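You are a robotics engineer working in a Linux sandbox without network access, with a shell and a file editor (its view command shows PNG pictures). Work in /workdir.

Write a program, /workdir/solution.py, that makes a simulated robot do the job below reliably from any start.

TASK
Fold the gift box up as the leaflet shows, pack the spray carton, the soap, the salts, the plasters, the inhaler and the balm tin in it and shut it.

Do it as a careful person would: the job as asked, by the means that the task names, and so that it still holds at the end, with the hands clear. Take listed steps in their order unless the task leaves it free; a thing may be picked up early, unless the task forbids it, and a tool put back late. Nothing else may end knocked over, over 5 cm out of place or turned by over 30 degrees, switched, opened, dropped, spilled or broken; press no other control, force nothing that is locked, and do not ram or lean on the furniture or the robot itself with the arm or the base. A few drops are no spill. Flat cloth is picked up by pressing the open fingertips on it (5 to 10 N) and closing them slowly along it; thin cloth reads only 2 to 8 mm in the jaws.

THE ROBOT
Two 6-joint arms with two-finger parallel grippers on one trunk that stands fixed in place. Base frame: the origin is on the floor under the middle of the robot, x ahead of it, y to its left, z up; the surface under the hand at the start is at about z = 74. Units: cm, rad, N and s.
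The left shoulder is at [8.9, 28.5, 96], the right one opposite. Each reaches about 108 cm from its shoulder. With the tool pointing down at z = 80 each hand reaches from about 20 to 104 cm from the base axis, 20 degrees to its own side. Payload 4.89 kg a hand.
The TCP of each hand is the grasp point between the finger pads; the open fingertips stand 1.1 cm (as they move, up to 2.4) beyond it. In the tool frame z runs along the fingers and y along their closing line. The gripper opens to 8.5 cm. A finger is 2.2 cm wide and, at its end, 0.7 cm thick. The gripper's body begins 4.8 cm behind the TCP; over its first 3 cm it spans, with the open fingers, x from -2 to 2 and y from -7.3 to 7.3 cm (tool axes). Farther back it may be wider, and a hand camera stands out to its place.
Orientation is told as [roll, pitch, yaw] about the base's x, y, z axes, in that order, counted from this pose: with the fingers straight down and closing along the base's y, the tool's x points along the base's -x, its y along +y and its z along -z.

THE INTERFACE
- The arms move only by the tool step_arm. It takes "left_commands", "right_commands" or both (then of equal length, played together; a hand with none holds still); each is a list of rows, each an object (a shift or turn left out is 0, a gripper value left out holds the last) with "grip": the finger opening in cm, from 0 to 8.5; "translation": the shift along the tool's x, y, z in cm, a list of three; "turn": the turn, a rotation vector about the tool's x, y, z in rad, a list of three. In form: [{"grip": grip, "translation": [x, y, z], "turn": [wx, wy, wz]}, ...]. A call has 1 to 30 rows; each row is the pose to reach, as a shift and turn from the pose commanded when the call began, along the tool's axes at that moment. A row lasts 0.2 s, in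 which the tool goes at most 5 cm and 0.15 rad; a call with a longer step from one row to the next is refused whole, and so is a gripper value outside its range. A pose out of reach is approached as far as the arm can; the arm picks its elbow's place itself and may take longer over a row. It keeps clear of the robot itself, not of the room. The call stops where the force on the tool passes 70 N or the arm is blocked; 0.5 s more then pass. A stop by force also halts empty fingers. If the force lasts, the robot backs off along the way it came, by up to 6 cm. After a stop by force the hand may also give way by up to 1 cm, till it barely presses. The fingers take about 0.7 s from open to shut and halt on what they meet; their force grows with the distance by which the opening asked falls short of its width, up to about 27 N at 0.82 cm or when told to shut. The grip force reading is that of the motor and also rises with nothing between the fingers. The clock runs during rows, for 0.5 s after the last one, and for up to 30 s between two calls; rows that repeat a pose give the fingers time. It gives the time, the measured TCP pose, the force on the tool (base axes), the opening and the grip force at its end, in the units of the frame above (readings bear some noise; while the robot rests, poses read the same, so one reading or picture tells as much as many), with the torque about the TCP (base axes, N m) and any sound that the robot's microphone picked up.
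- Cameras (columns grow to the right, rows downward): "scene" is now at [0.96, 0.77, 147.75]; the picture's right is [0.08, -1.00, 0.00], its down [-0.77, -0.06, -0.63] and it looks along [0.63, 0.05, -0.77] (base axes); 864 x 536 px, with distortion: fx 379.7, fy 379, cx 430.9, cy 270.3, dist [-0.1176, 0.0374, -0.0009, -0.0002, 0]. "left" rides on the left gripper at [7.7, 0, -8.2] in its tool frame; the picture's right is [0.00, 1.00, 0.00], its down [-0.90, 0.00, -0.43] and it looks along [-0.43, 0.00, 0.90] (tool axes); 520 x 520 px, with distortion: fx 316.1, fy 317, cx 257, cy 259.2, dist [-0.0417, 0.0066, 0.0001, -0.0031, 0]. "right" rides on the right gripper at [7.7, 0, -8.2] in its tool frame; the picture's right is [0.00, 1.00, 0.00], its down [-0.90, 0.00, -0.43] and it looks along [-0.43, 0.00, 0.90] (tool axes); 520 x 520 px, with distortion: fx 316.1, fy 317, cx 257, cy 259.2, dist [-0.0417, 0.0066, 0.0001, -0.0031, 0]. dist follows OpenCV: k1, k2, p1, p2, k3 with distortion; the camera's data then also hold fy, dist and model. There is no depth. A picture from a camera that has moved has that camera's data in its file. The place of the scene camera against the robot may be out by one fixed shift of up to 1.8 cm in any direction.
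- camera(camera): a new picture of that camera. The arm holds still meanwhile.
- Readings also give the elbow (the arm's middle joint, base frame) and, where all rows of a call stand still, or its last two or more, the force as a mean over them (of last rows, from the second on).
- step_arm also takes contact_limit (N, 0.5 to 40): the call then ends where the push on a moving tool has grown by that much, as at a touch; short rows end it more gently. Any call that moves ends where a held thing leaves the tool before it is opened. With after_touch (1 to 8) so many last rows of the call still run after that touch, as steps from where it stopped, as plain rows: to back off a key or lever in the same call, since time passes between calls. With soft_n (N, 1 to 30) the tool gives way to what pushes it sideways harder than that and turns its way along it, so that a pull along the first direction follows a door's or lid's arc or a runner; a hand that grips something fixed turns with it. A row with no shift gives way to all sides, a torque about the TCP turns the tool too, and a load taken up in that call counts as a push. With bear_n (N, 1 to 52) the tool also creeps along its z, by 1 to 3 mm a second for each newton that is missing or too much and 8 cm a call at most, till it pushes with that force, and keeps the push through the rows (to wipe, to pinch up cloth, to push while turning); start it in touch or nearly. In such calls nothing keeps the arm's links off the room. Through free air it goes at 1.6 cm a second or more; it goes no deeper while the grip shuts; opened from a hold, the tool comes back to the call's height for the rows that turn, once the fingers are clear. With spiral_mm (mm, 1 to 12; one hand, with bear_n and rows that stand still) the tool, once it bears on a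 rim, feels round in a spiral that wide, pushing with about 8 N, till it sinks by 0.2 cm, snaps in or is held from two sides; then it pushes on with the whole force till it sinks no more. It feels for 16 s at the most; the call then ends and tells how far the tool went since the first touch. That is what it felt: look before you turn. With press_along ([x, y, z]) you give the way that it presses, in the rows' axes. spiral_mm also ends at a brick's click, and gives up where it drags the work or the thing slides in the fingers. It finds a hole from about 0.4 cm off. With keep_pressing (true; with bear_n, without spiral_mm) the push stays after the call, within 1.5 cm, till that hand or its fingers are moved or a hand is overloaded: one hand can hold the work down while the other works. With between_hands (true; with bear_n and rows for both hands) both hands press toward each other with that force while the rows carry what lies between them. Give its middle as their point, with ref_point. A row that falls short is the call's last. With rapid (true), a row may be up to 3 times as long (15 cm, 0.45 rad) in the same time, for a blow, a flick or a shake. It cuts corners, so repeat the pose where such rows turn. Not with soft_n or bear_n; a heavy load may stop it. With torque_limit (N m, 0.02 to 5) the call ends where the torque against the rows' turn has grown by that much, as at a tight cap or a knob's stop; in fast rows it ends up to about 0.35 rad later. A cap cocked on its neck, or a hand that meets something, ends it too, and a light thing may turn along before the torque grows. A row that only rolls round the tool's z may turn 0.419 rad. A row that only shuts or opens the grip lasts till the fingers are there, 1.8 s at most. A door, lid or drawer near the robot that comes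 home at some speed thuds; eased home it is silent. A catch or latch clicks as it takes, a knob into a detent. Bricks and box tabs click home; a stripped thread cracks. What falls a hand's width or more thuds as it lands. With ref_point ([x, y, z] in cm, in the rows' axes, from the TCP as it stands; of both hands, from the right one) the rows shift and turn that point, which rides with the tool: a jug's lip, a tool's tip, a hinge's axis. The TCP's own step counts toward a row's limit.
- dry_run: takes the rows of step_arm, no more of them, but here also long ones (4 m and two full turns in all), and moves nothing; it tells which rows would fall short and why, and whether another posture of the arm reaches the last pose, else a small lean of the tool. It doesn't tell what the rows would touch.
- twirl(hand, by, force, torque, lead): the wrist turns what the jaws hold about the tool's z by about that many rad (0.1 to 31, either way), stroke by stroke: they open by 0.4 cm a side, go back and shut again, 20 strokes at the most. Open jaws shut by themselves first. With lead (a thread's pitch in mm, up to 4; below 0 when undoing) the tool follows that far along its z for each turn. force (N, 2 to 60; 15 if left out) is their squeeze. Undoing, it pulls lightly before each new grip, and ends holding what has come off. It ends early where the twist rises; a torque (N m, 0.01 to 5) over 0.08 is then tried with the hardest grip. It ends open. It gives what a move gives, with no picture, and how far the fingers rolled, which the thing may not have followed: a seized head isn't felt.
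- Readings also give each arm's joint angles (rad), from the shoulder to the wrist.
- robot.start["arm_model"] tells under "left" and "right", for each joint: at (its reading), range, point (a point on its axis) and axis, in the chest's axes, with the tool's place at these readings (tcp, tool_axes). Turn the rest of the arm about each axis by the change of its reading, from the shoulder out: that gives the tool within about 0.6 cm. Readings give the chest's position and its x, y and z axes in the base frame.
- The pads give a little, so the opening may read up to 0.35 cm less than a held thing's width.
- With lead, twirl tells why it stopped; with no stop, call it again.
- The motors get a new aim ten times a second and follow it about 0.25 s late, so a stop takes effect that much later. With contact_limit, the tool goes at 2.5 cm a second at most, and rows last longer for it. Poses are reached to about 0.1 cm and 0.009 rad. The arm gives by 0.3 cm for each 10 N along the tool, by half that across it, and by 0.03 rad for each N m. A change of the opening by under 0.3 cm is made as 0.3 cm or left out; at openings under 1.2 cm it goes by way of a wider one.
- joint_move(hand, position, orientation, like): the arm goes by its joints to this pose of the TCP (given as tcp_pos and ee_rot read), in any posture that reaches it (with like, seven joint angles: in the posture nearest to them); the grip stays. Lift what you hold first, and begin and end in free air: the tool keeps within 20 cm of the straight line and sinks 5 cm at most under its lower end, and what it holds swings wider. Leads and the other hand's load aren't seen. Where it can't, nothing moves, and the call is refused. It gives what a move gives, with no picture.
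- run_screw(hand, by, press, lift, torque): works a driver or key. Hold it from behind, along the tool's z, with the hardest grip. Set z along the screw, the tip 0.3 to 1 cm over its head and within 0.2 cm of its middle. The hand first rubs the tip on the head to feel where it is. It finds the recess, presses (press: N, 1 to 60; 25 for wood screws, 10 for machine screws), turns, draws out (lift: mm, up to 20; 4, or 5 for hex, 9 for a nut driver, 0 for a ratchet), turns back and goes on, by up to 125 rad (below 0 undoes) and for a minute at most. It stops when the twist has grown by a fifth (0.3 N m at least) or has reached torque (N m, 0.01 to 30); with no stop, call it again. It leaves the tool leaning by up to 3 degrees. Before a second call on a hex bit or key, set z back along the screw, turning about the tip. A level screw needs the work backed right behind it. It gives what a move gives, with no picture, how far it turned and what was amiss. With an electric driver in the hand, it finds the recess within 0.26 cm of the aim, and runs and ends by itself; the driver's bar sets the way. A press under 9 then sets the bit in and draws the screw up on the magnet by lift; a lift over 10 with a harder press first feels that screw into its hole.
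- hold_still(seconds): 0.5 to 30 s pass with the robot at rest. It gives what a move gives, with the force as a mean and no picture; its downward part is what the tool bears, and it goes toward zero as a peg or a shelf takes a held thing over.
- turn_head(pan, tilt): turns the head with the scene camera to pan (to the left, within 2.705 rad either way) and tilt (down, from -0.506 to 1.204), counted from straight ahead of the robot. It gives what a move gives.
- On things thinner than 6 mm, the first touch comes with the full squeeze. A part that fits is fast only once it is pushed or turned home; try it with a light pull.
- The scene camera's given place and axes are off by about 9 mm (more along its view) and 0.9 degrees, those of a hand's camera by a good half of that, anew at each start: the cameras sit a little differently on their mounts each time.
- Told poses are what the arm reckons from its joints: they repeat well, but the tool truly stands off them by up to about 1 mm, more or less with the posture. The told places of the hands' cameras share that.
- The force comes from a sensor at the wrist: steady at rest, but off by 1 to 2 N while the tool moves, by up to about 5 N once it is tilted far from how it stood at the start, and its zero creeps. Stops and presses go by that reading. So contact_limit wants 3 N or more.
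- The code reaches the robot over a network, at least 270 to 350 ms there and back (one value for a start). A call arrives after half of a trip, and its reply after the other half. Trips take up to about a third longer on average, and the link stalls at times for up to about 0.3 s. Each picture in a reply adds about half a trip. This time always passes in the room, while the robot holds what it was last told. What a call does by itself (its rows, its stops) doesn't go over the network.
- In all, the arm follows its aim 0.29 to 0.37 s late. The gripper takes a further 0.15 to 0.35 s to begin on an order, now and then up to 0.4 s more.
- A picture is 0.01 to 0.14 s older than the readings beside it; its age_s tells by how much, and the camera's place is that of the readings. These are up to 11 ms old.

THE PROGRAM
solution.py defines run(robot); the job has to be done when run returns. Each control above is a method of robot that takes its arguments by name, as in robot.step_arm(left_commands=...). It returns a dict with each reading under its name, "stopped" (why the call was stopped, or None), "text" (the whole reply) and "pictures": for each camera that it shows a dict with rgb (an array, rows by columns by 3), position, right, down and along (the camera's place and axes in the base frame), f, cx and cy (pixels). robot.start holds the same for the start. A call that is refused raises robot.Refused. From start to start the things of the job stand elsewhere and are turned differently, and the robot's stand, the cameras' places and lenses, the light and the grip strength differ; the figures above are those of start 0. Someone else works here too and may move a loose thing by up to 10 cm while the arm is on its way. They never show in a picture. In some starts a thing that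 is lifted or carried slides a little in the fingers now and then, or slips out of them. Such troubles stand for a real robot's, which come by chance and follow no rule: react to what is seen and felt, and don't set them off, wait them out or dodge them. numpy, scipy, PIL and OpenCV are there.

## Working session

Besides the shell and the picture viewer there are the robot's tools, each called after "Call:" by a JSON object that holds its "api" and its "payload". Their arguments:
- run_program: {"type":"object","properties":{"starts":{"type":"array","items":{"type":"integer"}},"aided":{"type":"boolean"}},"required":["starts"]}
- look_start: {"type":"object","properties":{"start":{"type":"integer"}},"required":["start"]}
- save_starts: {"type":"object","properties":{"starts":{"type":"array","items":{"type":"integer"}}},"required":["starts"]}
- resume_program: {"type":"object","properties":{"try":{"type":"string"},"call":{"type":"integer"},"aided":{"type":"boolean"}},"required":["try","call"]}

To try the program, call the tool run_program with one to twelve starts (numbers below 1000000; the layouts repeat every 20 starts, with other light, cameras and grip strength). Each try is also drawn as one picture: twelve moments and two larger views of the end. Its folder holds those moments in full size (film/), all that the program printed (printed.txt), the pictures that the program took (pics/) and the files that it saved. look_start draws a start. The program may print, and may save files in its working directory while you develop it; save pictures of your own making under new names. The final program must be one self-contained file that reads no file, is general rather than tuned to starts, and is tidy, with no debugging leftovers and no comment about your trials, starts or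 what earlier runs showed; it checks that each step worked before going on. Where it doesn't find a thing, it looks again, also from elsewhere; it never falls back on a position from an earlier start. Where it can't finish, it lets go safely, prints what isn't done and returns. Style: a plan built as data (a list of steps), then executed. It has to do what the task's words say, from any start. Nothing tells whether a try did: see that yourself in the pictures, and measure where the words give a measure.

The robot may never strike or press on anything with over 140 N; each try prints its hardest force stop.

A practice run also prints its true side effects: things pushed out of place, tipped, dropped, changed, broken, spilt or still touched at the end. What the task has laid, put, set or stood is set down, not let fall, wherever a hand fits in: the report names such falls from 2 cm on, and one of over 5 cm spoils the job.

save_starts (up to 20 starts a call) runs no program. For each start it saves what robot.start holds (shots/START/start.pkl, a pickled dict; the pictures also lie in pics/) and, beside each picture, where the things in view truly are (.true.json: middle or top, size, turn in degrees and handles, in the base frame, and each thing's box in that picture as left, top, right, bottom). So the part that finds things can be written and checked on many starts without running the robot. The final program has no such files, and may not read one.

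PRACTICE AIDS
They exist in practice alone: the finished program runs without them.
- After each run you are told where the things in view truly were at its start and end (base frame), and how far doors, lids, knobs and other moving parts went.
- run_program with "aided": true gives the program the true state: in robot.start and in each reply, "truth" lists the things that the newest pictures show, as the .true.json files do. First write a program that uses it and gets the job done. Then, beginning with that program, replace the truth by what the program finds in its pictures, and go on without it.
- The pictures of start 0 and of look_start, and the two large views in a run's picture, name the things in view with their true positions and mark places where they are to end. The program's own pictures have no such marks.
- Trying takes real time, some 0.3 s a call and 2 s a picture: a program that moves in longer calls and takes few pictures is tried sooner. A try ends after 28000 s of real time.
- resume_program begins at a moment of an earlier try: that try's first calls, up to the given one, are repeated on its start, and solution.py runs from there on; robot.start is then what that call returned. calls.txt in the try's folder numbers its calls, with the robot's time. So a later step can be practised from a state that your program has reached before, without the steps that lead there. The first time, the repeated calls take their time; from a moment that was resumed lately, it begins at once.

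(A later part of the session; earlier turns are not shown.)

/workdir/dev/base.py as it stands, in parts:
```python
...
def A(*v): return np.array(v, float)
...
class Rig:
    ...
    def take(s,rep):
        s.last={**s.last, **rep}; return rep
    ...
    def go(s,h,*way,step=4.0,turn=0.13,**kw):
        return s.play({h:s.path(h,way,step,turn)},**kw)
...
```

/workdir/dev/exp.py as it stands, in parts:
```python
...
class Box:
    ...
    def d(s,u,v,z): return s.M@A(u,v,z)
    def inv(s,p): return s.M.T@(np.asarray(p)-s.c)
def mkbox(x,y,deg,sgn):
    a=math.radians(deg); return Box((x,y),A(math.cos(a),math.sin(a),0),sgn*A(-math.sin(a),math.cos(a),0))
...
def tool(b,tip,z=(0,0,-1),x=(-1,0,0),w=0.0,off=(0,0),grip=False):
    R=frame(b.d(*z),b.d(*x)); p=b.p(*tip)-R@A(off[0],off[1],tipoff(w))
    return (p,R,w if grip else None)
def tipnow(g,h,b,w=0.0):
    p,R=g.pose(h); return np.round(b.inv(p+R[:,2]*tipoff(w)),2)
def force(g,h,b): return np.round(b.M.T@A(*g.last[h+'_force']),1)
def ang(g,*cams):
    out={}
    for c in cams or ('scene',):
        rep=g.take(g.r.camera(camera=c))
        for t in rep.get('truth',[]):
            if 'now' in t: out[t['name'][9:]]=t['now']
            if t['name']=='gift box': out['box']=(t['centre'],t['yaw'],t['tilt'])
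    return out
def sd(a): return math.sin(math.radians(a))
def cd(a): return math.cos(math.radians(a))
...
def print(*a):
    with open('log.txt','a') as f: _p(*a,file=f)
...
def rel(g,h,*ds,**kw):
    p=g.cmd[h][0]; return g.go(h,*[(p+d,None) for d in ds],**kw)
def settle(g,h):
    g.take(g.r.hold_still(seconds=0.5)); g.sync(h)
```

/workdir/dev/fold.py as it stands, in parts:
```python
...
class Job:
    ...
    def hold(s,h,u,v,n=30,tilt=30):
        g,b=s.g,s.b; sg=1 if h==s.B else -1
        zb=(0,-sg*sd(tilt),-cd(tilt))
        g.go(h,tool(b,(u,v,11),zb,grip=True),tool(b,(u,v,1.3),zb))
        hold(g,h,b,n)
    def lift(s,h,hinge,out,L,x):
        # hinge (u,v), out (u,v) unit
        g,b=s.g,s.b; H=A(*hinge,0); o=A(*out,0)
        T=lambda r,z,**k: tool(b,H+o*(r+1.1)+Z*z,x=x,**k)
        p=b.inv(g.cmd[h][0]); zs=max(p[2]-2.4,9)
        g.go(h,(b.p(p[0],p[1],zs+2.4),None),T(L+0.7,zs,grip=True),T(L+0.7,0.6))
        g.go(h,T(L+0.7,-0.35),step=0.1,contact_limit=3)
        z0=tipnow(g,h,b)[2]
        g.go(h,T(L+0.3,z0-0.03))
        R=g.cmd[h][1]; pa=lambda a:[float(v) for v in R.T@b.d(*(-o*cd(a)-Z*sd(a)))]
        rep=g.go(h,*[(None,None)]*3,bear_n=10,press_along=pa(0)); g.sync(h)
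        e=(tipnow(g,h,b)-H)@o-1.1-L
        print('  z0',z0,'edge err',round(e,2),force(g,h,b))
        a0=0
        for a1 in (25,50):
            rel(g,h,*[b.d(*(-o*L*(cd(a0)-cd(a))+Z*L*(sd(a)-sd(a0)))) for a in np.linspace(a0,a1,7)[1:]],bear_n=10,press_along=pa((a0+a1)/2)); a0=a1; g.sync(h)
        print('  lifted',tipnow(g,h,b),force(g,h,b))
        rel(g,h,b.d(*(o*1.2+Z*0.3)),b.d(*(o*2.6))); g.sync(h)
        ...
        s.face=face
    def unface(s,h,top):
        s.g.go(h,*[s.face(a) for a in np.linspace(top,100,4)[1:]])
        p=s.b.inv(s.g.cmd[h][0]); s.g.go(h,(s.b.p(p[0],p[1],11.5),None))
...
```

```bash
cd /workdir/dev; ./lg
```

```text
== 015_start0
stopped: stopped in row 11 (right hand): the force on the tool changed by as much as was asked; the
table 14.8 0 r 5.5 z 0.04 edge z 0.0 r 4.8 F [-0.1 -0.4  0.6] [-3.4 -3.9 30.5] [54.3, 14.7, 74.1]
up 17.3 0 r 5.49 z 0.05 edge z 0.0 r 4.8 F [-0.3 -0.6  0.3] [-3.4 -3.7 30.2] [54.3, 14.7, 74.1]
stopped: stopped in row 19 (right hand): the force on the tool changed by as much as was asked; the
edge 23.0 0.2 r 4.8 z 0.15 edge z 0.02 r 4.8 F [-0.3 -0.6 -0.1] [-3.  -3.7 29.9] [54.3, 14.7, 74.1]
load 25.2 0 r 4.76 z 0.14 edge z 0.0 r 4.8 F [-7.5 -0.7  2.5] [-2.4 -3.8 29.9] [54.3, 14.7, 74.1]
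 arc 5 27.9 3.1 r 4.72 z 0.35 edge z 0.26 r 4.8 F [-6.1  1.2 -0.8] [-2.3 -3.9 29.9] [54.3, 14.7, 74.1]
 arc 10 30.6 0.5 r 4.37 z 0.95 edge z 0.04 r 4.8 F [-0.7 -0.7 -0.2] [-2.  -3.4 29.9] [54.3, 14.7, 74.1]
 arc 20 33.1 0.5 r 4.17 z 1.69 edge z 0.04 r 4.8 F [-0.3 -0.3 -0.6] [-2.1 -3.7 29.7] [54.3, 14.7, 74.1]
 arc 30 35.7 0.5 r 3.8 z 2.51 edge z 0.04 r 4.8 F [-0.2 -0.7  0. ] [-1.7 -3.4 29.9] [54.3, 14.7, 74.1]
 arc 45 38.2 0.5 r 3.07 z 3.54 edge z 0.04 r 4.8 F [-0.  -0.5 -0.6] [-1.8 -3.4 29.9] [54.3, 14.7, 74.1]
rel 40.7 0.5 r 5.59 z 3.49 edge z 0.04 r 4.8 F [ 0.3 -0.6 -0.1] [-1.6 -3.5 29.6] [54.3, 14.7, 74.1]
stopped: stopped in row 12 (right hand): the force on the tool changed by as much as was asked; the
table 51.5 0 r 5.49 z 0.04 edge z 0.0 r 4.8 F [ 1.4 -0.6  2. ] [-1.5 -3.5 29.9] [54.3, 14.7, 74.1]
up 53.9 0 r 5.54 z 0.07 edge z 0.0 r 4.8 F [ 0.2 -0.7  0.5] [-1.5 -3.6 29.9] [54.3, 14.7, 74.1]
stopped: stopped in row 17 (right hand): the force on the tool changed by as much as was asked; the
edge 59.2 0.8 r 4.86 z 0.2 edge z 0.07 r 4.8 F [ 2.3 -1.2 -0.2] [-1.7 -3.4 29.8] [54.3, 14.7, 74.1]
load 61.6 1.0 r 4.86 z 0.23 edge z 0.08 r 4.8 F [11.9 -2.2 -0.1] [-2.2 -3.5 30.1] [54.3, 14.7, 74.1]
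 arc 5 64.0 5.6 r 4.8 z 0.58 edge z 0.47 r 4.79 F [11.6 -2.2 -1.2] [-2.2 -3.4 30.2] [54.3, 14.7, 74.1]
 arc 10 66.5 10.3 r 4.71 z 0.96 edge z 0.86 r 4.75 F [10.9  0.  -1.5] [-2.6 -3.7 30.4] [54.3, 14.7, 74.1]
 arc 20 69.0 0.1 r 4.04 z 1.78 edge z 0.01 r 4.8 F [ 0.3 -0.8 -0.4] [-2.3 -3.6 30. ] [54.3, 14.7, 74.1]
 arc 30 71.5 0.1 r 3.69 z 2.56 edge z 0.01 r 4.8 F [ 0.1 -0.7 -0.6] [-1.8 -3.4 29.4] [54.3, 14.7, 74.1]
 arc 45 74.1 0.1 r 2.94 z 3.53 edge z 0.01 r 4.8 F [ 0.2 -0.8 -0.4] [-2.  -3.7 29.8] [54.3, 14.7, 74.1]
rel 76.5 0.1 r 5.54 z 3.53 edge z 0.01 r 4.8 F [-0.6 -0.8  0.1] [-1.9 -3.7 29.9] [54.3, 14.7, 74.1]
```

```bash
cd /workdir/dev; cat > t1.py <<'EOF'
def run(robot):
    g=Rig(robot); b=mkbox(54.26,14.68,7.54,-1); F,B='left','right'
    j=Job(g,b,F,B)
    j.hold(F,0,-3.5)
    h=B
    def test(name,hinge,out,L,x,dl,dz,stages,n=5):
        H=A(*hinge,0); o=A(*out,0)
        T=lambda r,z,**k: tool(b,H+o*(r+1.1)+Z*z,x=x,**k)
        p=b.inv(g.cmd[h][0]); zs=max(p[2]-2.4,9)
        g.go(h,(b.p(p[0],p[1],zs+2.4),None)); settle(g,h)
        g.go(h,T(L+0.5,zs,grip=True),T(L+0.5,0.4))
        def m(tag):
            a=ang(g,h,'scene'); q=tipnow(g,h,b); an=a.get(name) or 0
            print(tag,round(g.last['t'],1),an,'dr',round((q-H)@o-1.1-(L*cd(an)+0.15*sd(an)),2),'dz',round(q[2]-(0.15+L*sd(an)-0.15*cd(an)),2),'F',force(g,h,b),a['box'][:2])
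        g.go(h,T(L+0.5,-0.1)); m('table')
        g.go(h,T(L-dl,-0.1)); m('load')
        g.go(h,T(L-dl,-dz)); m('press')
        a0=0
        for a1 in stages:
            g.go(h,*[T(L*cd(a)+0.15*sd(a)-dl,L*sd(a)-0.05) for a in np.linspace(a0,a1,n+1)[1:]]); a0=a1; m(' arc %d'%a1)
        rel(g,h,b.d(*(o*1.2+Z*0.3)),b.d(*(o*2.6))); m('rel')
    test('right side',(-9.65,2),(-1,0),4.8,(-1,0,0),0.45,0.7,(5,10,20,30,45,60),2)
    test('left side',(9.65,2),(1,0),4.8,(-1,0,0),0.3,1.0,(5,10,20,30,45,60),2)
EOF
./mk
```

```text
(no output)
```

Call:
{"api": "run_program", "payload": {"starts": [0], "aided": true}}

```text
start 0: the program ran to its end; ended at 68 s after 68 calls; force stops 0; side effects: gift box is still touched; picture: runs/016_start0/film.png
truly, at the start (base frame, cm): gift box middle [54.3, 14.7, 74.1], turned -172.0 degrees; spray carton middle [39.7, 43.0, 75.6], turned 90.0 degrees; gift box inside top [54.3, 14.5, 74.3], turned -172.0 degrees; soap middle [82.0, 25.3, 75.0], turned -8.0 degrees; salts middle [50.3, -37.2, 75.1], turned -161.0 degrees; plasters middle [45.7, -17.8, 74.8], turned 130.0 degrees; inhaler middle [60.1, -35.5, 75.1], turned -140.0 degrees; balm tin middle [73.9, 22.7, 74.9], turned 73.0 degrees; box leaflet middle [81.9, -7.6, 87.3], turned -88.0 degrees; gift box lid flap middle [57.8, -12.3, 74.1], turned to 0.0 degrees (shut 90.0, open 0.0); gift box left front ear middle [64.9, 25.9, 74.1], turned to -0.0 degrees (shut 90.0, open 0.0); gift box lid middle [56.7, -3.8, 74.1], turned to 0.0 degrees (shut 90.0, open 0.0); gift box inner wall middle [52.3, 29.6, 74.1], turned to 0.0 degrees (shut 90.0, open 0.0); gift box left lid wing middle [67.7, -2.6, 74.1], turned to 0.0 degrees (shut 90.0, open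 0.0); gift box wall top middle [52.6, 26.9, 74.1], turned to -0.0 degrees (shut 90.0, open 0.0); wooden tray middle [55.0, 61.8, 75.5], turned -90.0 degrees
truly, at the end (base frame, cm): gift box middle [54.3, 14.7, 74.1], turned -173.0 degrees; spray carton middle [39.7, 43.0, 75.6], turned 90.0 degrees; gift box inside top [54.4, 14.6, 74.3], turned -173.0 degrees; soap middle [82.0, 25.3, 75.0], turned -8.0 degrees; plasters middle [45.7, -17.8, 74.8], turned 130.0 degrees; balm tin middle [73.9, 22.7, 74.9], turned 73.0 degrees; gift box front wall middle [53.1, 24.2, 74.2], turned to 0.0 degrees (shut 90.0, open 0.0); gift box left side middle [66.2, 16.3, 75.0], turned to 20.7 degrees (shut 90.0, open 0.0); gift box wall top middle [52.8, 26.9, 74.2], turned to -0.0 degrees (shut 90.0, open 0.0); gift box left back ear middle [67.4, 6.8, 75.0], turned to 0.1 degrees (shut 90.0, open 0.0); gift box inner wall middle [52.4, 29.6, 74.2], turned to -0.0 degrees (shut 90.0, open 0.0); gift box right side middle [42.7, 13.2, 75.3], turned to 29.0 degrees (shut 90.0, open 0.0); gift box right front ear middle [41.4, 22.9, 75.3], turned to 0.0 degrees (shut 90.0, open 0.0); gift box left front ear middle [64.9, 25.9, 75.0], turned to 0.0 degrees (shut 90.0, open 0.0); gift box back wall middle [55.6, 5.2, 74.1], turned to 0.0 degrees (shut 90.0, open 0.0); gift box right back ear middle [43.9, 3.8, 75.3], turned to 0.0 degrees (shut 90.0, open 0.0)
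truly, parts that move: gift box lid flap turns from 90 (shut) to 0 (open) degrees: 0 at the start, 0 to 0 on the way, 0 at the end; gift box left front ear turns from 90 (shut) to 0 (open) degrees: -0 at the start, -0 to -0 on the way, 0 at the end; gift box lid turns from 90 (shut) to 0 (open) degrees: 0 at the start, 0 to 0 on the way, 0 at the end; gift box inner wall turns from 90 (shut) to 0 (open) degrees: 0 at the start, 0 to 0 on the way, -0 at the end; gift box left lid wing turns from 90 (shut) to 0 (open) degrees: 0 at the start, 0 to 0 on the way, 0 at the end; gift box wall top turns from 90 (shut) to 0 (open) degrees: -0 at the start, -0 to -0 on the way, -0 at the end; gift box front wall turns from 90 (shut) to 0 (open) degrees: -0 at the start, -0 to -0 on the way, 0 at the end; gift box right side turns from 90 (shut) to 0 (open) degrees: 0 at the start, 0 to 60.4 on the way, 29 at the end
```

```bash
cd /workdir/dev; ./lg
```

```text
== 016_start0
table 13.0 0 dr 0.44 dz 0.02 F [-0.3  0.3  3. ] ([54.3, 14.7, 74.1], -173.0)
load 15.3 0.1 dr -0.07 dz 0.02 F [-10.1  -0.4   3.7] ([54.3, 14.7, 74.1], -172.0)
press 17.7 0.1 dr -0.09 dz 0.01 F [-13.9   3.   17.9] ([54.3, 14.7, 74.1], -172.0)
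 arc 5 20.3 2.4 dr -0.11 dz 0.02 F [-7.8 -0.6 -1.1] ([54.4, 14.7, 74.1], -172.0)
 arc 10 22.8 7.6 dr -0.18 dz 0.01 F [-6.9 -1.7 -2. ] ([54.4, 14.7, 74.1], -172.0)
 arc 20 25.4 17.0 dr -0.18 dz 0.0 F [-8.   1.5 -2.2] ([54.4, 14.7, 74.1], -172.0)
 arc 30 28.0 27.3 dr -0.21 dz -0.02 F [-10.    1.3   0.1] ([54.4, 14.7, 74.1], -172.0)
 arc 45 30.5 43.6 dr -0.21 dz -0.01 F [-7.7  0.4  1.4] ([54.5, 14.7, 74.1], -172.0)
 arc 60 33.0 60.4 dr -0.19 dz -0.06 F [-6.2  0.9  2.8] ([54.5, 14.7, 74.1], -172.0)
rel 35.6 29.1 dr 0.44 dz 1.74 F [ 0.1 -0.7  0.5] ([54.5, 14.7, 74.1], -172.0)
table 44.2 0 dr 0.46 dz 0.04 F [-0.1 -0.6  2. ] ([54.5, 14.7, 74.1], -172.0)
load 46.6 0 dr 0.16 dz 0.04 F [11.3 -1.6  1.4] ([54.4, 14.7, 74.1], -172.0)
press 48.8 0 dr 0.14 dz 0.03 F [ 8.3  0.4 15.8] ([54.4, 14.7, 74.1], -172.0)
 arc 5 51.5 4.4 dr 0.09 dz 0.02 F [11.2 -1.6 -1. ] ([54.4, 14.7, 74.1], -172.0)
 arc 10 54.1 9.2 dr 0.08 dz 0.02 F [10.1  0.1 -1.6] ([54.4, 14.7, 74.1], -173.0)
 arc 20 56.6 19.9 dr 0.06 dz 0.02 F [10.4  0.3 -1.4] ([54.4, 14.7, 74.1], -173.0)
 arc 30 59.1 29.8 dr 0.02 dz 0.0 F [ 9.5  0.  -0.1] ([54.4, 14.7, 74.1], -173.0)
 arc 45 61.7 45.5 dr -0.0 dz 0.05 F [8.  0.  1.8] ([54.3, 14.7, 74.1], -173.0)
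 arc 60 64.3 20.7 dr -2.3 dz 2.39 F [ 0.3 -1.1 -0.6] ([54.3, 14.7, 74.1], -173.0)
rel 66.9 20.7 dr 0.24 dz 2.39 F [-0.5 -0.9  0.7] ([54.3, 14.7, 74.1], -173.0)
```

```bash
cd /workdir/dev; python3 - <<'EOF'
s=open('fold.py').read()
i=s.index("    def lift("); j=s.index("    def unface(")
s=s[:i]+'''    def lift(s,h,hinge,out,L,x,dl=0.55,top=40):
        g,b=s.g,s.b; H=A(*hinge,0); o=A(*out,0)
        T=lambda r,z,**k: tool(b,H+o*(r+1.1)+Z*z,x=x,**k)
        p=b.inv(g.cmd[h][0]); zs=max(p[2]-2.4,9)
        g.go(h,(b.p(p[0],p[1],zs+2.4),None),T(L+0.5,zs,grip=True),T(L+0.5,0.5))
        l=L-dl
        g.go(h,*[T(L+0.5,-0.3)]*2,T(L,-0.3),*[T(l,-0.3)]*3,*[T(l*cd(a)+0.15*sd(a),l*sd(a)-0.05) for a in np.linspace(0,top,11)[1:]])
        print('  lifted',force(g,h,b))
    def fold(s,h,hinge,out,L,x,top,r,times=1):
        g,b=s.g,s.b; H=A(*hinge,0); o=A(*out,0)
        T=lambda r,z: tool(b,H+o*(r+1.1)+Z*z,x=x)
        face=lambda a: T(r*cd(a)+0.15*sd(a),0.15+r*sd(a)-0.15*cd(a))
        g.go(h,T(L+0.2,2.9),T(L+0.6,2.5),T(L+0.6,0.25))
        way=[T(L*cd(a)+0.15*sd(a)-0.2,max(0.25,L*sd(a)-(L-r))) for a in range(15,91,10)]
        way+=[face(a) for a in np.linspace(95,top,6)]
        g.go(h,*way,step=1.2); print('  top',tipnow(g,h,b),force(g,h,b))
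        for k in range(times-1):
            g.go(h,*[face(a) for a in list(np.linspace(top,75,4)[1:])+list(np.linspace(75,top,6)[1:])])
        s.face=face
'''+s[j:]
open('fold.py','w').write(s)
EOF
cat > t1.py <<'EOF'
def run(robot):
    g=Rig(robot); b=mkbox(54.26,14.68,7.54,-1); F,B='left','right'
    j=Job(g,b,F,B)
    j.hold(F,0,-3.5)
    su=-1; h=B
    j.lift(h,(su*9.65,2),(su,0),4.8,(-1,0,0))
    H=A(su*9.65,2,0); o=A(su,0,0); x=(-1,0,0); r=3.6
    def m(tag):
        a=ang(g,h,'scene'); print(tag,round(g.last['t']),a.get('right side'),force(g,h,b))
    j.fold(h,(su*9.65,2),(su,0),4.8,x,122,r); m('top')
    T=lambda r,z: tool(b,H+o*r+Z*z,x=x)
    inner=lambda a: T(r*cd(a)-0.15*sd(a)-1.1,0.15+r*sd(a)+0.15*cd(a))
    def over(top,wait=0):
        g.go(h,T(6.5,8),T(6.5,2),T(4.5,2.5),*[j.face(a) for a in np.linspace(70,top,8)]); m('at %d'%top)
        if wait: g.take(robot.hold_still(seconds=wait)); m('held')
        g.go(h,*[j.face(a) for a in np.linspace(top,70,8)[1:]],T(6.5,3),T(6.5,8)); m(' rest')
    def back(a1):
        g.go(h,T(-1.5,8),T(-1.5,3.6),*[inner(a) for a in np.linspace(85,a1,6)]); m('back %d'%a1)
        g.go(h,*[inner(a) for a in np.linspace(a1,85,6)],T(-1.5,3.6),T(-1.5,8)); m(' rest')
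    g.go(h,*[j.face(a) for a in np.linspace(122,70,8)[1:]],T(6.5,3),T(6.5,8)); m(' rest')
    for w in (10,30):
        g.take(robot.hold_still(seconds=w)); m(' wait')
    over(122,25)
    g.take(robot.hold_still(seconds=30)); m(' wait')
    for a1 in (55,45,35): back(a1)
    over(90); over(122)
    for a1 in (20,5): back(a1)
EOF
./mk
```

```text
(no output)
```

Call:
{"api": "run_program", "payload": {"starts": [0], "aided": true}}

```text
start 0: the program ran to its end; ended at 197 s after 71 calls; force stops 0; side effects: gift box is still touched; picture: runs/017_start0/film.png
truly, at the start (base frame, cm): gift box middle [54.3, 14.7, 74.1], turned -172.0 degrees; spray carton middle [39.7, 43.0, 75.6], turned 90.0 degrees; gift box inside top [54.3, 14.5, 74.3], turned -172.0 degrees; soap middle [82.0, 25.3, 75.0], turned -8.0 degrees; salts middle [50.3, -37.2, 75.1], turned -161.0 degrees; plasters middle [45.7, -17.8, 74.8], turned 130.0 degrees; inhaler middle [60.1, -35.5, 75.1], turned -140.0 degrees; balm tin middle [73.9, 22.7, 74.9], turned 73.0 degrees; box leaflet middle [81.9, -7.6, 87.3], turned -88.0 degrees; gift box lid flap middle [57.8, -12.3, 74.1], turned to 0.0 degrees (shut 90.0, open 0.0); gift box left front ear middle [64.9, 25.9, 74.1], turned to -0.0 degrees (shut 90.0, open 0.0); gift box lid middle [56.7, -3.8, 74.1], turned to 0.0 degrees (shut 90.0, open 0.0); gift box inner wall middle [52.3, 29.6, 74.1], turned to 0.0 degrees (shut 90.0, open 0.0); gift box left lid wing middle [67.7, -2.6, 74.1], turned to 0.0 degrees (shut 90.0, open 0.0); gift box wall top middle [52.6, 26.9, 74.1], turned to -0.0 degrees (shut 90.0, open 0.0); wooden tray middle [55.0, 61.8, 75.5], turned -90.0 degrees
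truly, at the end (base frame, cm): gift box middle [54.5, 14.7, 74.1], turned -172.0 degrees; spray carton middle [39.7, 43.0, 75.6], turned 90.0 degrees; gift box inside top [54.5, 14.6, 74.3], turned -172.0 degrees; soap middle [82.0, 25.3, 75.0], turned -8.0 degrees; salts middle [50.3, -37.2, 75.1], turned -161.0 degrees; plasters middle [45.7, -17.8, 74.8], turned 130.0 degrees; inhaler middle [60.1, -35.5, 75.1], turned -140.0 degrees; balm tin middle [73.9, 22.7, 74.9], turned 73.0 degrees; gift box front wall middle [53.2, 24.2, 74.2], turned to 0.1 degrees (shut 90.0, open 0.0); gift box wall top middle [52.8, 26.9, 74.2], turned to -0.0 degrees (shut 90.0, open 0.0); gift box inner wall middle [52.4, 29.6, 74.2], turned to -0.0 degrees (shut 90.0, open 0.0); gift box right side middle [42.5, 13.1, 74.2], turned to 0.1 degrees (shut 90.0, open 0.0); gift box right front ear middle [41.2, 22.8, 74.2], turned to 0.0 degrees (shut 90.0, open 0.0); gift box right back ear middle [43.8, 3.7, 74.2], turned to 0.0 degrees (shut 90.0, open 0.0); gift box left side middle [66.4, 16.4, 74.2], turned to 0.1 degrees (shut 90.0, open 0.0); gift box left front ear middle [65.1, 26.0, 74.2], turned to 0.0 degrees (shut 90.0, open 0.0)
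truly, parts that move: gift box lid flap turns from 90 (shut) to 0 (open) degrees: 0 at the start, 0 to 0 on the way, 0 at the end; gift box left front ear turns from 90 (shut) to 0 (open) degrees: -0 at the start, -0 to -0 on the way, 0 at the end; gift box lid turns from 90 (shut) to 0 (open) degrees: 0 at the start, 0 to 0 on the way, 0 at the end; gift box inner wall turns from 90 (shut) to 0 (open) degrees: 0 at the start, 0 to 0 on the way, -0 at the end; gift box left lid wing turns from 90 (shut) to 0 (open) degrees: 0 at the start, 0 to 0 on the way, 0 at the end; gift box wall top turns from 90 (shut) to 0 (open) degrees: -0 at the start, -0 to -0 on the way, -0 at the end; gift box front wall turns from 90 (shut) to 0 (open) degrees: -0 at the start, -0 to 0.1 on the way, 0.1 at the end; gift box right side turns from 90 (shut) to 0 (open) degrees: 0 at the start, 0 to 0.1 on the way, 0.1 at the end
```

```bash
cd /workdir/dev; ./lg
```

```text
== 017_start0
  lifted [-0.1 -0.9 -0.5]
  top [-9.    1.98  3.35] [-0.5 -0.5  0.2]
top 19 0.0 [-0.5 -0.5  0.2]
 rest 24 0.0 [-0.4 -0.2 -0.2]
 wait 36 0.0 [-0.4 -0.3 -0.3]
 wait 68 0.0 [-0.6 -0.6 -0.6]
at 122 72 0.0 [-0.6 -0.5  0.2]
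held 99 0.0 [-0.7 -0.4  0.6]
 rest 105 0.0 [-0.2 -0.9 -0.5]
 wait 136 0.1 [-0.3 -1.4 -0.4]
back 55 141 0.1 [ 0.2 -1.1  0.2]
 rest 145 0.1 [-0.6 -0.7 -0.5]
back 45 149 0.1 [ 0.3 -0.8  0.7]
 rest 153 0.1 [-0.4 -0.9 -0.4]
back 35 157 0.1 [ 0.5 -0.7  0.2]
 rest 160 0.1 [-0.4 -1.3 -0.3]
at 90 166 0.1 [-0.6 -0.9  0.2]
 rest 170 0.1 [-0.5 -1.1 -0.6]
at 122 174 0.1 [-1.1 -0.8  0.7]
 rest 179 0.1 [-0.6 -0.9  0. ]
back 20 183 0.1 [-0.1 -0.7  0.3]
 rest 187 0.1 [-0.3 -1.4 -0.5]
back 5 191 0.1 [-0.1 -0.8  0.4]
 rest 195 0.1 [-0.1 -0.6 -0.6]
```

```bash
cd /workdir/dev; cat > t1.py <<'EOF'
def run(robot):
    g=Rig(robot); b=mkbox(54.26,14.68,7.54,-1); F,B='left','right'
    j=Job(g,b,F,B)
    j.hold(F,0,-3.5)
    h=B; L=4.8; x=(-1,0,0)
    def test(su,mode,dl,dz,top=9):
        name='right side' if su<0 else 'left side'
        H=A(su*9.65,1,0); o=A(su,0,0)
        T=lambda r,z,**k: tool(b,H+o*(r+1.1)+Z*z,x=x,**k)
        p=b.inv(g.cmd[h][0]); zs=3
        g.go(h,(b.p(p[0],p[1],zs+2.4),None))
        if abs(p[0]-su*15)>8: g.go(h,tool(b,(p[0],14,5)),tool(b,(su*15,14,5)))
        g.go(h,T(L+0.5,zs,grip=True),T(L+0.5,0.5))
        l=L-dl
        pre=[*[T(L+0.5,-dz)]*2,T(L,-dz),*[T(l,-dz)]*3]
        arc=[T(l*cd(a)+0.15*sd(a),l*sd(a)-0.05) for a in np.linspace(0,top,4)[1:]]
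        s=''
        if mode=='cont': g.go(h,*pre,*arc)
        else:
            g.go(h,*pre); q=tipnow(g,h,b); s=(round((q-H)@o-1.1-L,2),q[2],force(g,h,b))
            if mode=='wait': g.take(robot.hold_still(seconds=2))
            g.go(h,*arc)
        a=ang(g,h); q=tipnow(g,h,b); an=a.get(name) or 0
        print(su,mode,dl,dz,'->',an,'dr',round((q-H)@o-1.1-(L*cd(an)+0.15*sd(an)),2),'dz',round(q[2]-(0.15+L*sd(an)-0.15*cd(an)),2),'F',force(g,h,b),a.get('box',[0])[0],s)
        rel(g,h,b.d(*(o*1.5)))
    for su in (-1,1,-1,1):
        for mode,dl,dz in (('cont',.55,.3),('split',.55,.3),('wait',.55,.3),('cont',.55,.1),('split',.55,.1),('split',.35,.1)): test(su,mode,dl,dz)
EOF
./mk
```

```text
(no output)
```

Call:
{"api": "run_program", "payload": {"starts": [0], "aided": true}}

```text
start 0: the program ran to its end; ended at 226 s after 146 calls; force stops 0; side effects: gift box is still touched; picture: runs/018_start0/film.png
truly, at the start (base frame, cm): gift box middle [54.3, 14.7, 74.1], turned -172.0 degrees; spray carton middle [39.7, 43.0, 75.6], turned 90.0 degrees; gift box inside top [54.3, 14.5, 74.3], turned -172.0 degrees; soap middle [82.0, 25.3, 75.0], turned -8.0 degrees; salts middle [50.3, -37.2, 75.1], turned -161.0 degrees; plasters middle [45.7, -17.8, 74.8], turned 130.0 degrees; inhaler middle [60.1, -35.5, 75.1], turned -140.0 degrees; balm tin middle [73.9, 22.7, 74.9], turned 73.0 degrees; box leaflet middle [81.9, -7.6, 87.3], turned -88.0 degrees; gift box lid flap middle [57.8, -12.3, 74.1], turned to 0.0 degrees (shut 90.0, open 0.0); gift box left front ear middle [64.9, 25.9, 74.1], turned to -0.0 degrees (shut 90.0, open 0.0); gift box lid middle [56.7, -3.8, 74.1], turned to 0.0 degrees (shut 90.0, open 0.0);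 gift box inner wall middle [52.3, 29.6, 74.1], turned to 0.0 degrees (shut 90.0, open 0.0); gift box left lid wing middle [67.7, -2.6, 74.1], turned to 0.0 degrees (shut 90.0, open 0.0); gift box wall top middle [52.6, 26.9, 74.1], turned to -0.0 degrees (shut 90.0, open 0.0); wooden tray middle [55.0, 61.8, 75.5], turned -90.0 degrees
truly, at the end (base frame, cm): gift box middle [54.2, 14.7, 74.1], turned -174.0 degrees; spray carton middle [39.7, 43.0, 75.6], turned 90.0 degrees; gift box inside top [54.2, 14.5, 74.3], turned -174.0 degrees; soap middle [82.0, 25.3, 75.0], turned -8.0 degrees; salts middle [50.3, -37.2, 75.1], turned -161.0 degrees; plasters middle [45.7, -17.8, 74.8], turned 130.0 degrees; balm tin middle [73.9, 22.7, 74.9], turned 73.0 degrees; gift box front wall middle [53.2, 24.2, 74.2], turned to 0.1 degrees (shut 90.0, open 0.0); gift box left side middle [66.2, 15.9, 74.2], turned to 0.2 degrees (shut 90.0, open 0.0); gift box wall top middle [52.9, 26.9, 74.2], turned to -0.0 degrees (shut 90.0, open 0.0); gift box inner wall middle [52.6, 29.6, 74.2], turned to -0.0 degrees (shut 90.0, open 0.0); gift box left back ear middle [67.2, 6.4, 74.2], turned to 0.0 degrees (shut 90.0, open 0.0); gift box left front ear middle [65.1, 25.6, 74.2], turned to 0.0 degrees (shut 90.0, open 0.0); gift box right side middle [42.2, 13.4, 74.2], turned to 0.4 degrees (shut 90.0, open 0.0); gift box right front ear middle [41.2, 23.1, 74.2], turned to -0.0 degrees (shut 90.0, open 0.0); gift box back wall middle [55.2, 5.1, 74.1], turned to 0.0 degrees (shut 90.0, open 0.0)
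truly, parts that move: gift box lid flap turns from 90 (shut) to 0 (open) degrees: 0 at the start, 0 to 0 on the way, -0 at the end; gift box left front ear turns from 90 (shut) to 0 (open) degrees: -0 at the start, -0 to -0 on the way, 0 at the end; gift box lid turns from 90 (shut) to 0 (open) degrees: 0 at the start, 0 to 0 on the way, 0 at the end; gift box inner wall turns from 90 (shut) to 0 (open) degrees: 0 at the start, 0 to 0 on the way, -0 at the end; gift box left lid wing turns from 90 (shut) to 0 (open) degrees: 0 at the start, 0 to 0 on the way, -0 at the end; gift box wall top turns from 90 (shut) to 0 (open) degrees: -0 at the start, -0 to -0 on the way, -0 at the end; gift box front wall turns from 90 (shut) to 0 (open) degrees: -0 at the start, -0 to 0.2 on the way, 0.1 at the end; gift box right side turns from 90 (shut) to 0 (open) degrees: 0 at the start, 0 to 6.3 on the way, 0.4 at the end
```

```bash
cd /workdir/dev; ./lg | sed 's/np.float64//g'
```

```text
== 018_start0
-1 cont 0.55 0.3 -> 5.8 dr -0.17 dz 0.01 F [-8.6 -0.4 -1.9] [54.4, 14.7, 74.1] 
-1 split 0.55 0.3 -> 6.2 dr -0.21 dz -0.01 F [-9.1 -0.6 -1.6] [54.4, 14.7, 74.1] ((-0.17), (0.01), array([-11.6,   0.5,   8.7]))
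-1 wait 0.55 0.3 -> 6.2 dr -0.22 dz -0.02 F [-6.5 -0.4 -1.8] [54.5, 14.7, 74.1] ((-0.18), (0.02), array([-10.1,   0.8,   8.3]))
-1 cont 0.55 0.1 -> 6.1 dr -0.26 dz -0.02 F [-9.2 -0.5 -0.8] [54.5, 14.7, 74.1] 
-1 split 0.55 0.1 -> 5.1 dr -0.26 dz -0.01 F [-9.7 -0.8 -1.5] [54.5, 14.7, 74.1] ((-0.23), (0.02), array([-8.9,  3.1,  4. ]))
-1 split 0.35 0.1 -> 5.8 dr -0.29 dz 0.01 F [-4.4 -0.9 -2.1] [54.5, 14.7, 74.1] ((-0.26), (0.01), array([-3.1, -0.9,  2.1]))
1 cont 0.55 0.3 -> 7.8 dr -0.01 dz 0.05 F [12.8 -0.3 -1.5] [54.3, 14.7, 74.1] 
1 split 0.55 0.3 -> 8.1 dr -0.03 dz 0.0 F [12.9 -0.9 -1.4] [54.3, 14.7, 74.1] ((0.02), (0.05), array([13.6, -2. ,  3.6]))
1 wait 0.55 0.3 -> 7.6 dr -0.08 dz 0.01 F [12.1 -3.4 -1.2] [54.2, 14.7, 74.1] ((-0.02), (0.05), array([13.2, -2.1,  3.7]))
1 cont 0.55 0.1 -> 8.1 dr -0.09 dz 0.02 F [12.1 -2.6 -1.4] [54.2, 14.7, 74.1] 
1 split 0.55 0.1 -> 7.9 dr -0.12 dz 0.01 F [12.  -3.  -1.4] [54.2, 14.7, 74.1] ((-0.09), (0.05), array([11.6, -2.2,  0.7]))
1 split 0.35 0.1 -> 7.6 dr -0.13 dz 0.01 F [ 6.5 -2.4 -1.5] [54.2, 14.7, 74.1] ((-0.09), (0.02), array([ 5.5, -1.2,  1.1]))
-1 cont 0.55 0.3 -> 6.3 dr -0.19 dz -0.04 F [-11.7  -1.   -1.1] [54.4, 14.7, 74.1] 
-1 split 0.55 0.3 -> 5.7 dr -0.21 dz -0.03 F [-10.1  -1.7  -1.1] [54.5, 14.7, 74.1] ((-0.17), (0.02), array([-12.4,   0.8,   9.4]))
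-1 wait 0.55 0.3 -> 5.8 dr -0.23 dz -0.03 F [-9.6 -1.2 -1.6] [54.5, 14.7, 74.1] ((-0.21), (0.02), array([-13.5,   1.4,   9.7]))
-1 cont 0.55 0.1 -> 6.1 dr -0.25 dz -0.0 F [-9.1 -1.4 -1.3] [54.5, 14.7, 74.1] 
-1 split 0.55 0.1 -> 6.0 dr -0.26 dz -0.0 F [-9.1 -1.2 -1. ] [54.5, 14.7, 74.1] ((-0.22), (0.01), array([-10.4,  -0.7,   3.9]))
-1 split 0.35 0.1 -> 6.2 dr -0.26 dz -0.02 F [-5.  -1.1 -2.1] [54.5, 14.7, 74.1] ((-0.26), (0.01), array([-3.6, -0.9,  2.8]))
1 cont 0.55 0.3 -> 7.9 dr -0.04 dz 0.04 F [12.7 -1.  -1.5] [54.3, 14.7, 74.1] 
1 split 0.55 0.3 -> 7.4 dr -0.06 dz 0.02 F [13.1 -0.3 -1.3] [54.3, 14.7, 74.1] ((0.01), (0.04), array([12.9, -2.5,  3.8]))
1 wait 0.55 0.3 -> 7.5 dr -0.07 dz 0.01 F [11.1 -2.8 -1.5] [54.2, 14.7, 74.1] ((-0.05), (0.03), array([11.1, -4. ,  3.9]))
1 cont 0.55 0.1 -> 7.7 dr -0.1 dz -0.01 F [12.  -3.2 -1.4] [54.2, 14.7, 74.1] 
1 split 0.55 0.1 -> 7.8 dr -0.16 dz 0.01 F [11.4 -3.1 -1.5] [54.2, 14.7, 74.1] ((-0.09), (0.04), array([11.6, -2.7,  0.2]))
1 split 0.35 0.1 -> 7.5 dr -0.16 dz -0.01 F [ 6.3 -2.2 -1.9] [54.2, 14.7, 74.1] ((-0.13), (0.04), array([ 4.9, -0.1,  1.3]))
```

```bash
cd /workdir/dev; cat > t1.py <<'EOF'
def run(robot):
    g=Rig(robot); b=mkbox(54.26,14.68,7.54,-1); F,B='left','right'
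    j=Job(g,b,F,B)
    j.hold(F,0,-3.5)
    h=B; L=4.8; x=(-1,0,0)
    def test(su,dl,n,top=14,dz=0.25):
        name='right side' if su<0 else 'left side'
        H=A(su*9.65,1,0); o=A(su,0,0)
        T=lambda r,z,**k: tool(b,H+o*(r+1.1)+Z*z,x=x,**k)
        p=b.inv(g.cmd[h][0]); zs=3
        g.go(h,(b.p(p[0],p[1],zs+2.4),None))
        if abs(p[0]-su*15)>8: g.go(h,tool(b,(p[0],14,5)),tool(b,(su*15,14,5)))
        g.go(h,T(L+0.5,zs,grip=True),T(L+0.5,0.5))
        l=L-dl
        pre=[*[T(L+0.5,-dz)]*2,T(L,-dz),*[T(l,-dz)]*3]
        arc=[T(l*cd(a)+0.15*sd(a),l*sd(a)-0.05) for a in np.linspace(0,top,n+1)[1:]]
        g.go(h,*pre,*arc)
        a=ang(g,h); q=tipnow(g,h,b); an=a.get(name) or 0
        out=(su,dl,n,'->',an,'dr',round((q-H)@o-1.1-(L*cd(an)+0.15*sd(an)),2),'dz',round(q[2]-(0.15+L*sd(an)-0.15*cd(an)),2),'F',force(g,h,b),a.get('box',[0])[0])
        g.go(h,T(l,-0.1),T(L+1,0.3))
        print(*out,ang(g,h).get(name))
    for su in (-1,1,-1,1):
        for dl,n in ((.55,3),(.55,7),(.55,2),(.8,3),(.8,7),(.5,3)): test(su,dl,n)
EOF
./mk
```

```text
(no output)
```

Call:
{"api": "run_program", "payload": {"starts": [0], "aided": true}}

```text
start 0: the program ran to its end; ended at 226 s after 150 calls; force stops 0; side effects: gift box is still touched; picture: runs/019_start0/film.png
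truly, at the start (base frame, cm): gift box middle [54.3, 14.7, 74.1], turned -172.0 degrees; spray carton middle [39.7, 43.0, 75.6], turned 90.0 degrees; gift box inside top [54.3, 14.5, 74.3], turned -172.0 degrees; soap middle [82.0, 25.3, 75.0], turned -8.0 degrees; salts middle [50.3, -37.2, 75.1], turned -161.0 degrees; plasters middle [45.7, -17.8, 74.8], turned 130.0 degrees; inhaler middle [60.1, -35.5, 75.1], turned -140.0 degrees; balm tin middle [73.9, 22.7, 74.9], turned 73.0 degrees; box leaflet middle [81.9, -7.6, 87.3], turned -88.0 degrees; gift box lid flap middle [57.8, -12.3, 74.1], turned to 0.0 degrees (shut 90.0, open 0.0); gift box left front ear middle [64.9, 25.9, 74.1], turned to -0.0 degrees (shut 90.0, open 0.0); gift box lid middle [56.7, -3.8, 74.1], turned to 0.0 degrees (shut 90.0, open 0.0); gift box inner wall middle [52.3, 29.6, 74.1], turned to 0.0 degrees (shut 90.0, open 0.0); gift box left lid wing middle [67.7, -2.6, 74.1], turned to 0.0 degrees (shut 90.0, open 0.0); gift box wall top middle [52.6, 26.9, 74.1], turned to -0.0 degrees (shut 90.0, open 0.0); wooden tray middle [55.0, 61.8, 75.5], turned -90.0 degrees
truly, at the end (base frame, cm): gift box middle [54.1, 14.7, 74.1], turned -174.0 degrees; spray carton middle [39.7, 43.0, 75.6], turned 90.0 degrees; gift box inside top [54.1, 14.5, 74.3], turned -174.0 degrees; soap middle [82.0, 25.3, 75.0], turned -8.0 degrees; salts middle [50.3, -37.2, 75.1], turned -161.0 degrees; plasters middle [45.7, -17.8, 74.8], turned 130.0 degrees; balm tin middle [73.9, 22.7, 74.9], turned 73.0 degrees; gift box front wall middle [53.2, 24.2, 74.2], turned to 0.2 degrees (shut 90.0, open 0.0); gift box left side middle [66.1, 15.8, 74.2], turned to 1.1 degrees (shut 90.0, open 0.0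); gift box wall top middle [52.9, 26.9, 74.2], turned to -0.0 degrees (shut 90.0, open 0.0); gift box inner wall middle [52.6, 29.6, 74.2], turned to -0.0 degrees (shut 90.0, open 0.0); gift box left back ear middle [67.0, 6.3, 74.2], turned to 0.1 degrees (shut 90.0, open 0.0); gift box left front ear middle [65.1, 25.5, 74.2], turned to 0.0 degrees (shut 90.0, open 0.0); gift box right side middle [42.1, 13.5, 74.2], turned to 1.0 degrees (shut 90.0, open 0.0); gift box right front ear middle [41.1, 23.2, 74.2], turned to -0.0 degrees (shut 90.0, open 0.0); gift box back wall middle [55.0, 5.1, 74.1], turned to 0.0 degrees (shut 90.0, open 0.0)
truly, parts that move: gift box lid flap turns from 90 (shut) to 0 (open) degrees: 0 at the start, 0 to 0 on the way, -0 at the end; gift box left front ear turns from 90 (shut) to 0 (open) degrees: -0 at the start, -0 to -0 on the way, 0 at the end; gift box lid turns from 90 (shut) to 0 (open) degrees: 0 at the start, 0 to 0 on the way, 0 at the end; gift box inner wall turns from 90 (shut) to 0 (open) degrees: 0 at the start, 0 to 0 on the way, -0 at the end; gift box left lid wing turns from 90 (shut) to 0 (open) degrees: 0 at the start, 0 to 0 on the way, 0 at the end; gift box wall top turns from 90 (shut) to 0 (open) degrees: -0 at the start, -0 to -0 on the way, -0 at the end; gift box front wall turns from 90 (shut) to 0 (open) degrees: -0 at the start, -0 to 0.2 on the way, 0.2 at the end; gift box right side turns from 90 (shut) to 0 (open) degrees: 0 at the start, 0 to 11.2 on the way, 1 at the end
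```

```bash
cd /workdir/dev; ./lg | sed 's/np.float64//g'
```

```text
== 019_start0
-1 0.55 3 -> 9.8 dr -0.18 dz 0.01 F [-9.3 -0.9 -1.8] [54.4, 14.7, 74.1] 1.3
-1 0.55 7 -> 10.7 dr -0.19 dz -0.07 F [-8.8  1.4 -2.1] [54.4, 14.7, 74.1] 1.1
-1 0.55 2 -> 10.4 dr -0.22 dz -0.09 F [-7.3 -1.  -2.2] [54.4, 14.7, 74.1] 1.1
-1 0.8 3 -> 9.9 dr -0.3 dz -0.09 F [-11.1   1.1  -1.2] [54.5, 14.8, 74.1] 1.3
-1 0.8 7 -> 10.2 dr -0.38 dz -0.08 F [-11.4  -1.5  -1.7] [54.6, 14.8, 74.1] 1.3
-1 0.5 3 -> 11.2 dr -0.37 dz -0.09 F [-5.1 -2.  -3.2] [54.6, 14.8, 74.1] 1.0
1 0.55 3 -> 12.8 dr -0.05 dz 0.02 F [14.2  1.2 -1.2] [54.3, 14.8, 74.1] 1.1
1 0.55 7 -> 13.0 dr -0.12 dz -0.05 F [13.8 -1.1 -1.1] [54.2, 14.7, 74.1] 1.0
1 0.55 2 -> 13.3 dr -0.16 dz -0.06 F [12.3 -2.9 -1.8] [54.2, 14.7, 74.1] 1.1
1 0.8 3 -> 13.6 dr -0.2 dz -0.05 F [13.8 -0.7 -1.4] [54.1, 14.7, 74.1] 1.0
1 0.8 7 -> 13.5 dr -0.25 dz -0.04 F [14.7 -0.6 -1.5] [54.1, 14.7, 74.1] 1.0
1 0.5 3 -> 12.8 dr -0.22 dz -0.06 F [ 8.6 -2.8 -2.3] [54.1, 14.7, 74.1] 1.0
-1 0.55 3 -> 10.7 dr -0.1 dz -0.06 F [-10.3   0.9  -2.1] [54.4, 14.8, 74.1] 1.2
-1 0.55 7 -> 10.9 dr -0.16 dz -0.12 F [-9.6 -1.9 -2.2] [54.4, 14.8, 74.1] 1.2
-1 0.55 2 -> 10.7 dr -0.18 dz -0.08 F [-10.2  -1.9  -1.8] [54.4, 14.8, 74.1] 1.2
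-1 0.8 3 -> 10.4 dr -0.26 dz -0.08 F [-13.   -1.5  -1.8] [54.5, 14.8, 74.1] 1.2
-1 0.8 7 -> 10.2 dr -0.29 dz -0.09 F [-11.8  -1.8  -1.5] [54.5, 14.8, 74.1] 1.3
-1 0.5 3 -> 11.0 dr -0.3 dz -0.11 F [-5.5 -2.1 -2.6] [54.5, 14.8, 74.1] 1.1
1 0.55 3 -> 13.0 dr -0.07 dz -0.04 F [13.3 -0.8 -1.2] [54.3, 14.7, 74.1] 1.1
1 0.55 7 -> 12.9 dr -0.12 dz -0.06 F [11.4 -0.3 -1.9] [54.2, 14.7, 74.1] 1.1
1 0.55 2 -> 12.8 dr -0.15 dz -0.08 F [11.7 -3.2 -1.6] [54.2, 14.7, 74.1] 1.1
1 0.8 3 -> 13.9 dr -0.24 dz -0.07 F [13.7 -0.8 -1.1] [54.1, 14.7, 74.1] 1.1
1 0.8 7 -> 12.2 dr -0.27 dz -0.06 F [13.2 -0.7 -1.4] [54.1, 14.7, 74.1] 1.2
1 0.5 3 -> 11.9 dr -0.24 dz -0.07 F [ 8.9 -3.  -2.6] [54.1, 14.7, 74.1] 1.1
```

```bash
cd /workdir/dev; head -6 ../runs/017_start0/calls.txt | cut -c1-200; cat > t1.py <<'EOF'
def run(robot):
    g=Rig(robot); b=mkbox(54.26,14.68,7.54,-1); F,B='left','right'
    h=B; L=4.8; x=(-1,0,0); su=-1; name='right side'
    H=A(su*9.65,2,0); o=A(su,0,0)
    T=lambda r,z,**k: tool(b,H+o*(r+1.1)+Z*z,x=x,**k)
    def m(tag):
        a=ang(g,h); q=tipnow(g,h,b); an=a.get(name) or 0
        print(tag,an,q,g.last[h+'_ee_rot'],g.last[h+'_grip_width'],'F',force(g,h,b),a.get('box',[0])[0])
    print(tipnow(g,h,b),g.last[h+'_ee_rot'],g.last[h+'_grip_width'],force(g,h,b))
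    g.cmd[h]=T(L+0.5,0.5)[:2]
    l=L-0.55
    g.go(h,*[T(L+0.5,-0.3)]*2,T(L,-0.3),*[T(l,-0.3)]*3,*[T(l*cd(a)+0.15*sd(a),l*sd(a)-0.05) for a in np.linspace(0,40,11)[1:3]]); m('8')
    for a in (12,16,20,30,40): g.go(h,T(l*cd(a)+0.15*sd(a),l*sd(a)-0.05)); m(a)
EOF
./mk
```

```text
1 3.1 s step_arm
2 5.1 s step_arm
3 9.5 s step_arm
4 13.7 s step_arm
5 15.4 s step_arm
6 19.3 s step_arm
```

Call:
{"api": "resume_program", "payload": {"try": "017_start0", "call": 3, "aided": true}}

```text
start 0: the program ran to its end; ended at 22 s after 12 calls; force stops 0; side effects: gift box is still touched; picture: runs/020_start0/film.png
truly, at the start (base frame, cm): gift box middle [54.3, 14.7, 74.1], turned -172.0 degrees; spray carton middle [39.7, 43.0, 75.6], turned 90.0 degrees; gift box inside top [54.3, 14.5, 74.3], turned -172.0 degrees; soap middle [82.0, 25.3, 75.0], turned -8.0 degrees; salts middle [50.3, -37.2, 75.1], turned -161.0 degrees; plasters middle [45.7, -17.8, 74.8], turned 130.0 degrees; inhaler middle [60.1, -35.5, 75.1], turned -140.0 degrees; balm tin middle [73.9, 22.7, 74.9], turned 73.0 degrees; box leaflet middle [81.9, -7.6, 87.3], turned -88.0 degrees; gift box lid flap middle [57.8, -12.3, 74.1], turned to 0.0 degrees (shut 90.0, open 0.0); gift box left front ear middle [64.9, 25.9, 74.1], turned to -0.0 degrees (shut 90.0, open 0.0); gift box lid middle [56.7, -3.8, 74.1], turned to 0.0 degrees (shut 90.0, open 0.0); gift box inner wall middle [52.3, 29.6, 74.1], turned to 0.0 degrees (shut 90.0, open 0.0); gift box left lid wing middle [67.7, -2.6, 74.1], turned to 0.0 degrees (shut 90.0, open 0.0); gift box wall top middle [52.6, 26.9, 74.1], turned to -0.0 degrees (shut 90.0, open 0.0); wooden tray middle [55.0, 61.8, 75.5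], turned -90.0 degrees
truly, at the end (base frame, cm): gift box middle [54.4, 14.7, 74.1], turned -172.0 degrees; spray carton middle [39.7, 43.0, 75.6], turned 90.0 degrees; gift box inside top [54.5, 14.6, 74.3], turned -172.0 degrees; soap middle [82.0, 25.3, 75.0], turned -8.0 degrees; salts middle [50.3, -37.2, 75.1], turned -161.0 degrees; plasters middle [45.7, -17.8, 74.8], turned 130.0 degrees; inhaler middle [60.1, -35.5, 75.1], turned -140.0 degrees; balm tin middle [73.9, 22.7, 74.9], turned 73.0 degrees; gift box front wall middle [53.1, 24.2, 74.1], turned to 0.0 degrees (shut 90.0, open 0.0); gift box right side middle [42.5, 13.1, 74.1], turned to 0.0 degrees (shut 90.0, open 0.0); gift box wall top middle [52.8, 26.9, 74.2], turned to -0.0 degrees (shut 90.0, open 0.0); gift box right back ear middle [43.8, 3.7, 74.2], turned to 0.0 degrees (shut 90.0, open 0.0); gift box inner wall middle [52.4, 29.6, 74.2], turned to -0.0 degrees (shut 90.0, open 0.0); gift box right front ear middle [41.2, 22.8, 74.2], turned to 0.0 degrees (shut 90.0, open 0.0); gift box left side middle [66.4, 16.4, 74.1], turned to 0.0 degrees (shut 90.0, open 0.0); gift box left front ear middle [65.1, 26.0, 74.2], turned to 0.1 degrees (shut 90.0, open 0.0)
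truly, parts that move: gift box lid flap turns from 90 (shut) to 0 (open) degrees: 0 at the start, 0 to 0 on the way, 0 at the end; gift box left front ear turns from 90 (shut) to 0 (open) degrees: -0 at the start, -0 to 0.1 on the way, 0.1 at the end; gift box lid turns from 90 (shut) to 0 (open) degrees: 0 at the start, 0 to 0 on the way, 0 at the end; gift box inner wall turns from 90 (shut) to 0 (open) degrees: 0 at the start, 0 to 0 on the way, -0 at the end; gift box left lid wing turns from 90 (shut) to 0 (open) degrees: 0 at the start, 0 to 0 on the way, 0 at the end; gift box wall top turns from 90 (shut) to 0 (open) degrees: -0 at the start, -0 to -0 on the way, -0 at the end; gift box front wall turns from 90 (shut) to 0 (open) degrees: -0 at the start, -0 to -0 on the way, 0 at the end; gift box right side turns from 90 (shut) to 0 (open) degrees: 0 at the start, 0 to 10.8 on the way, 0 at the end
```

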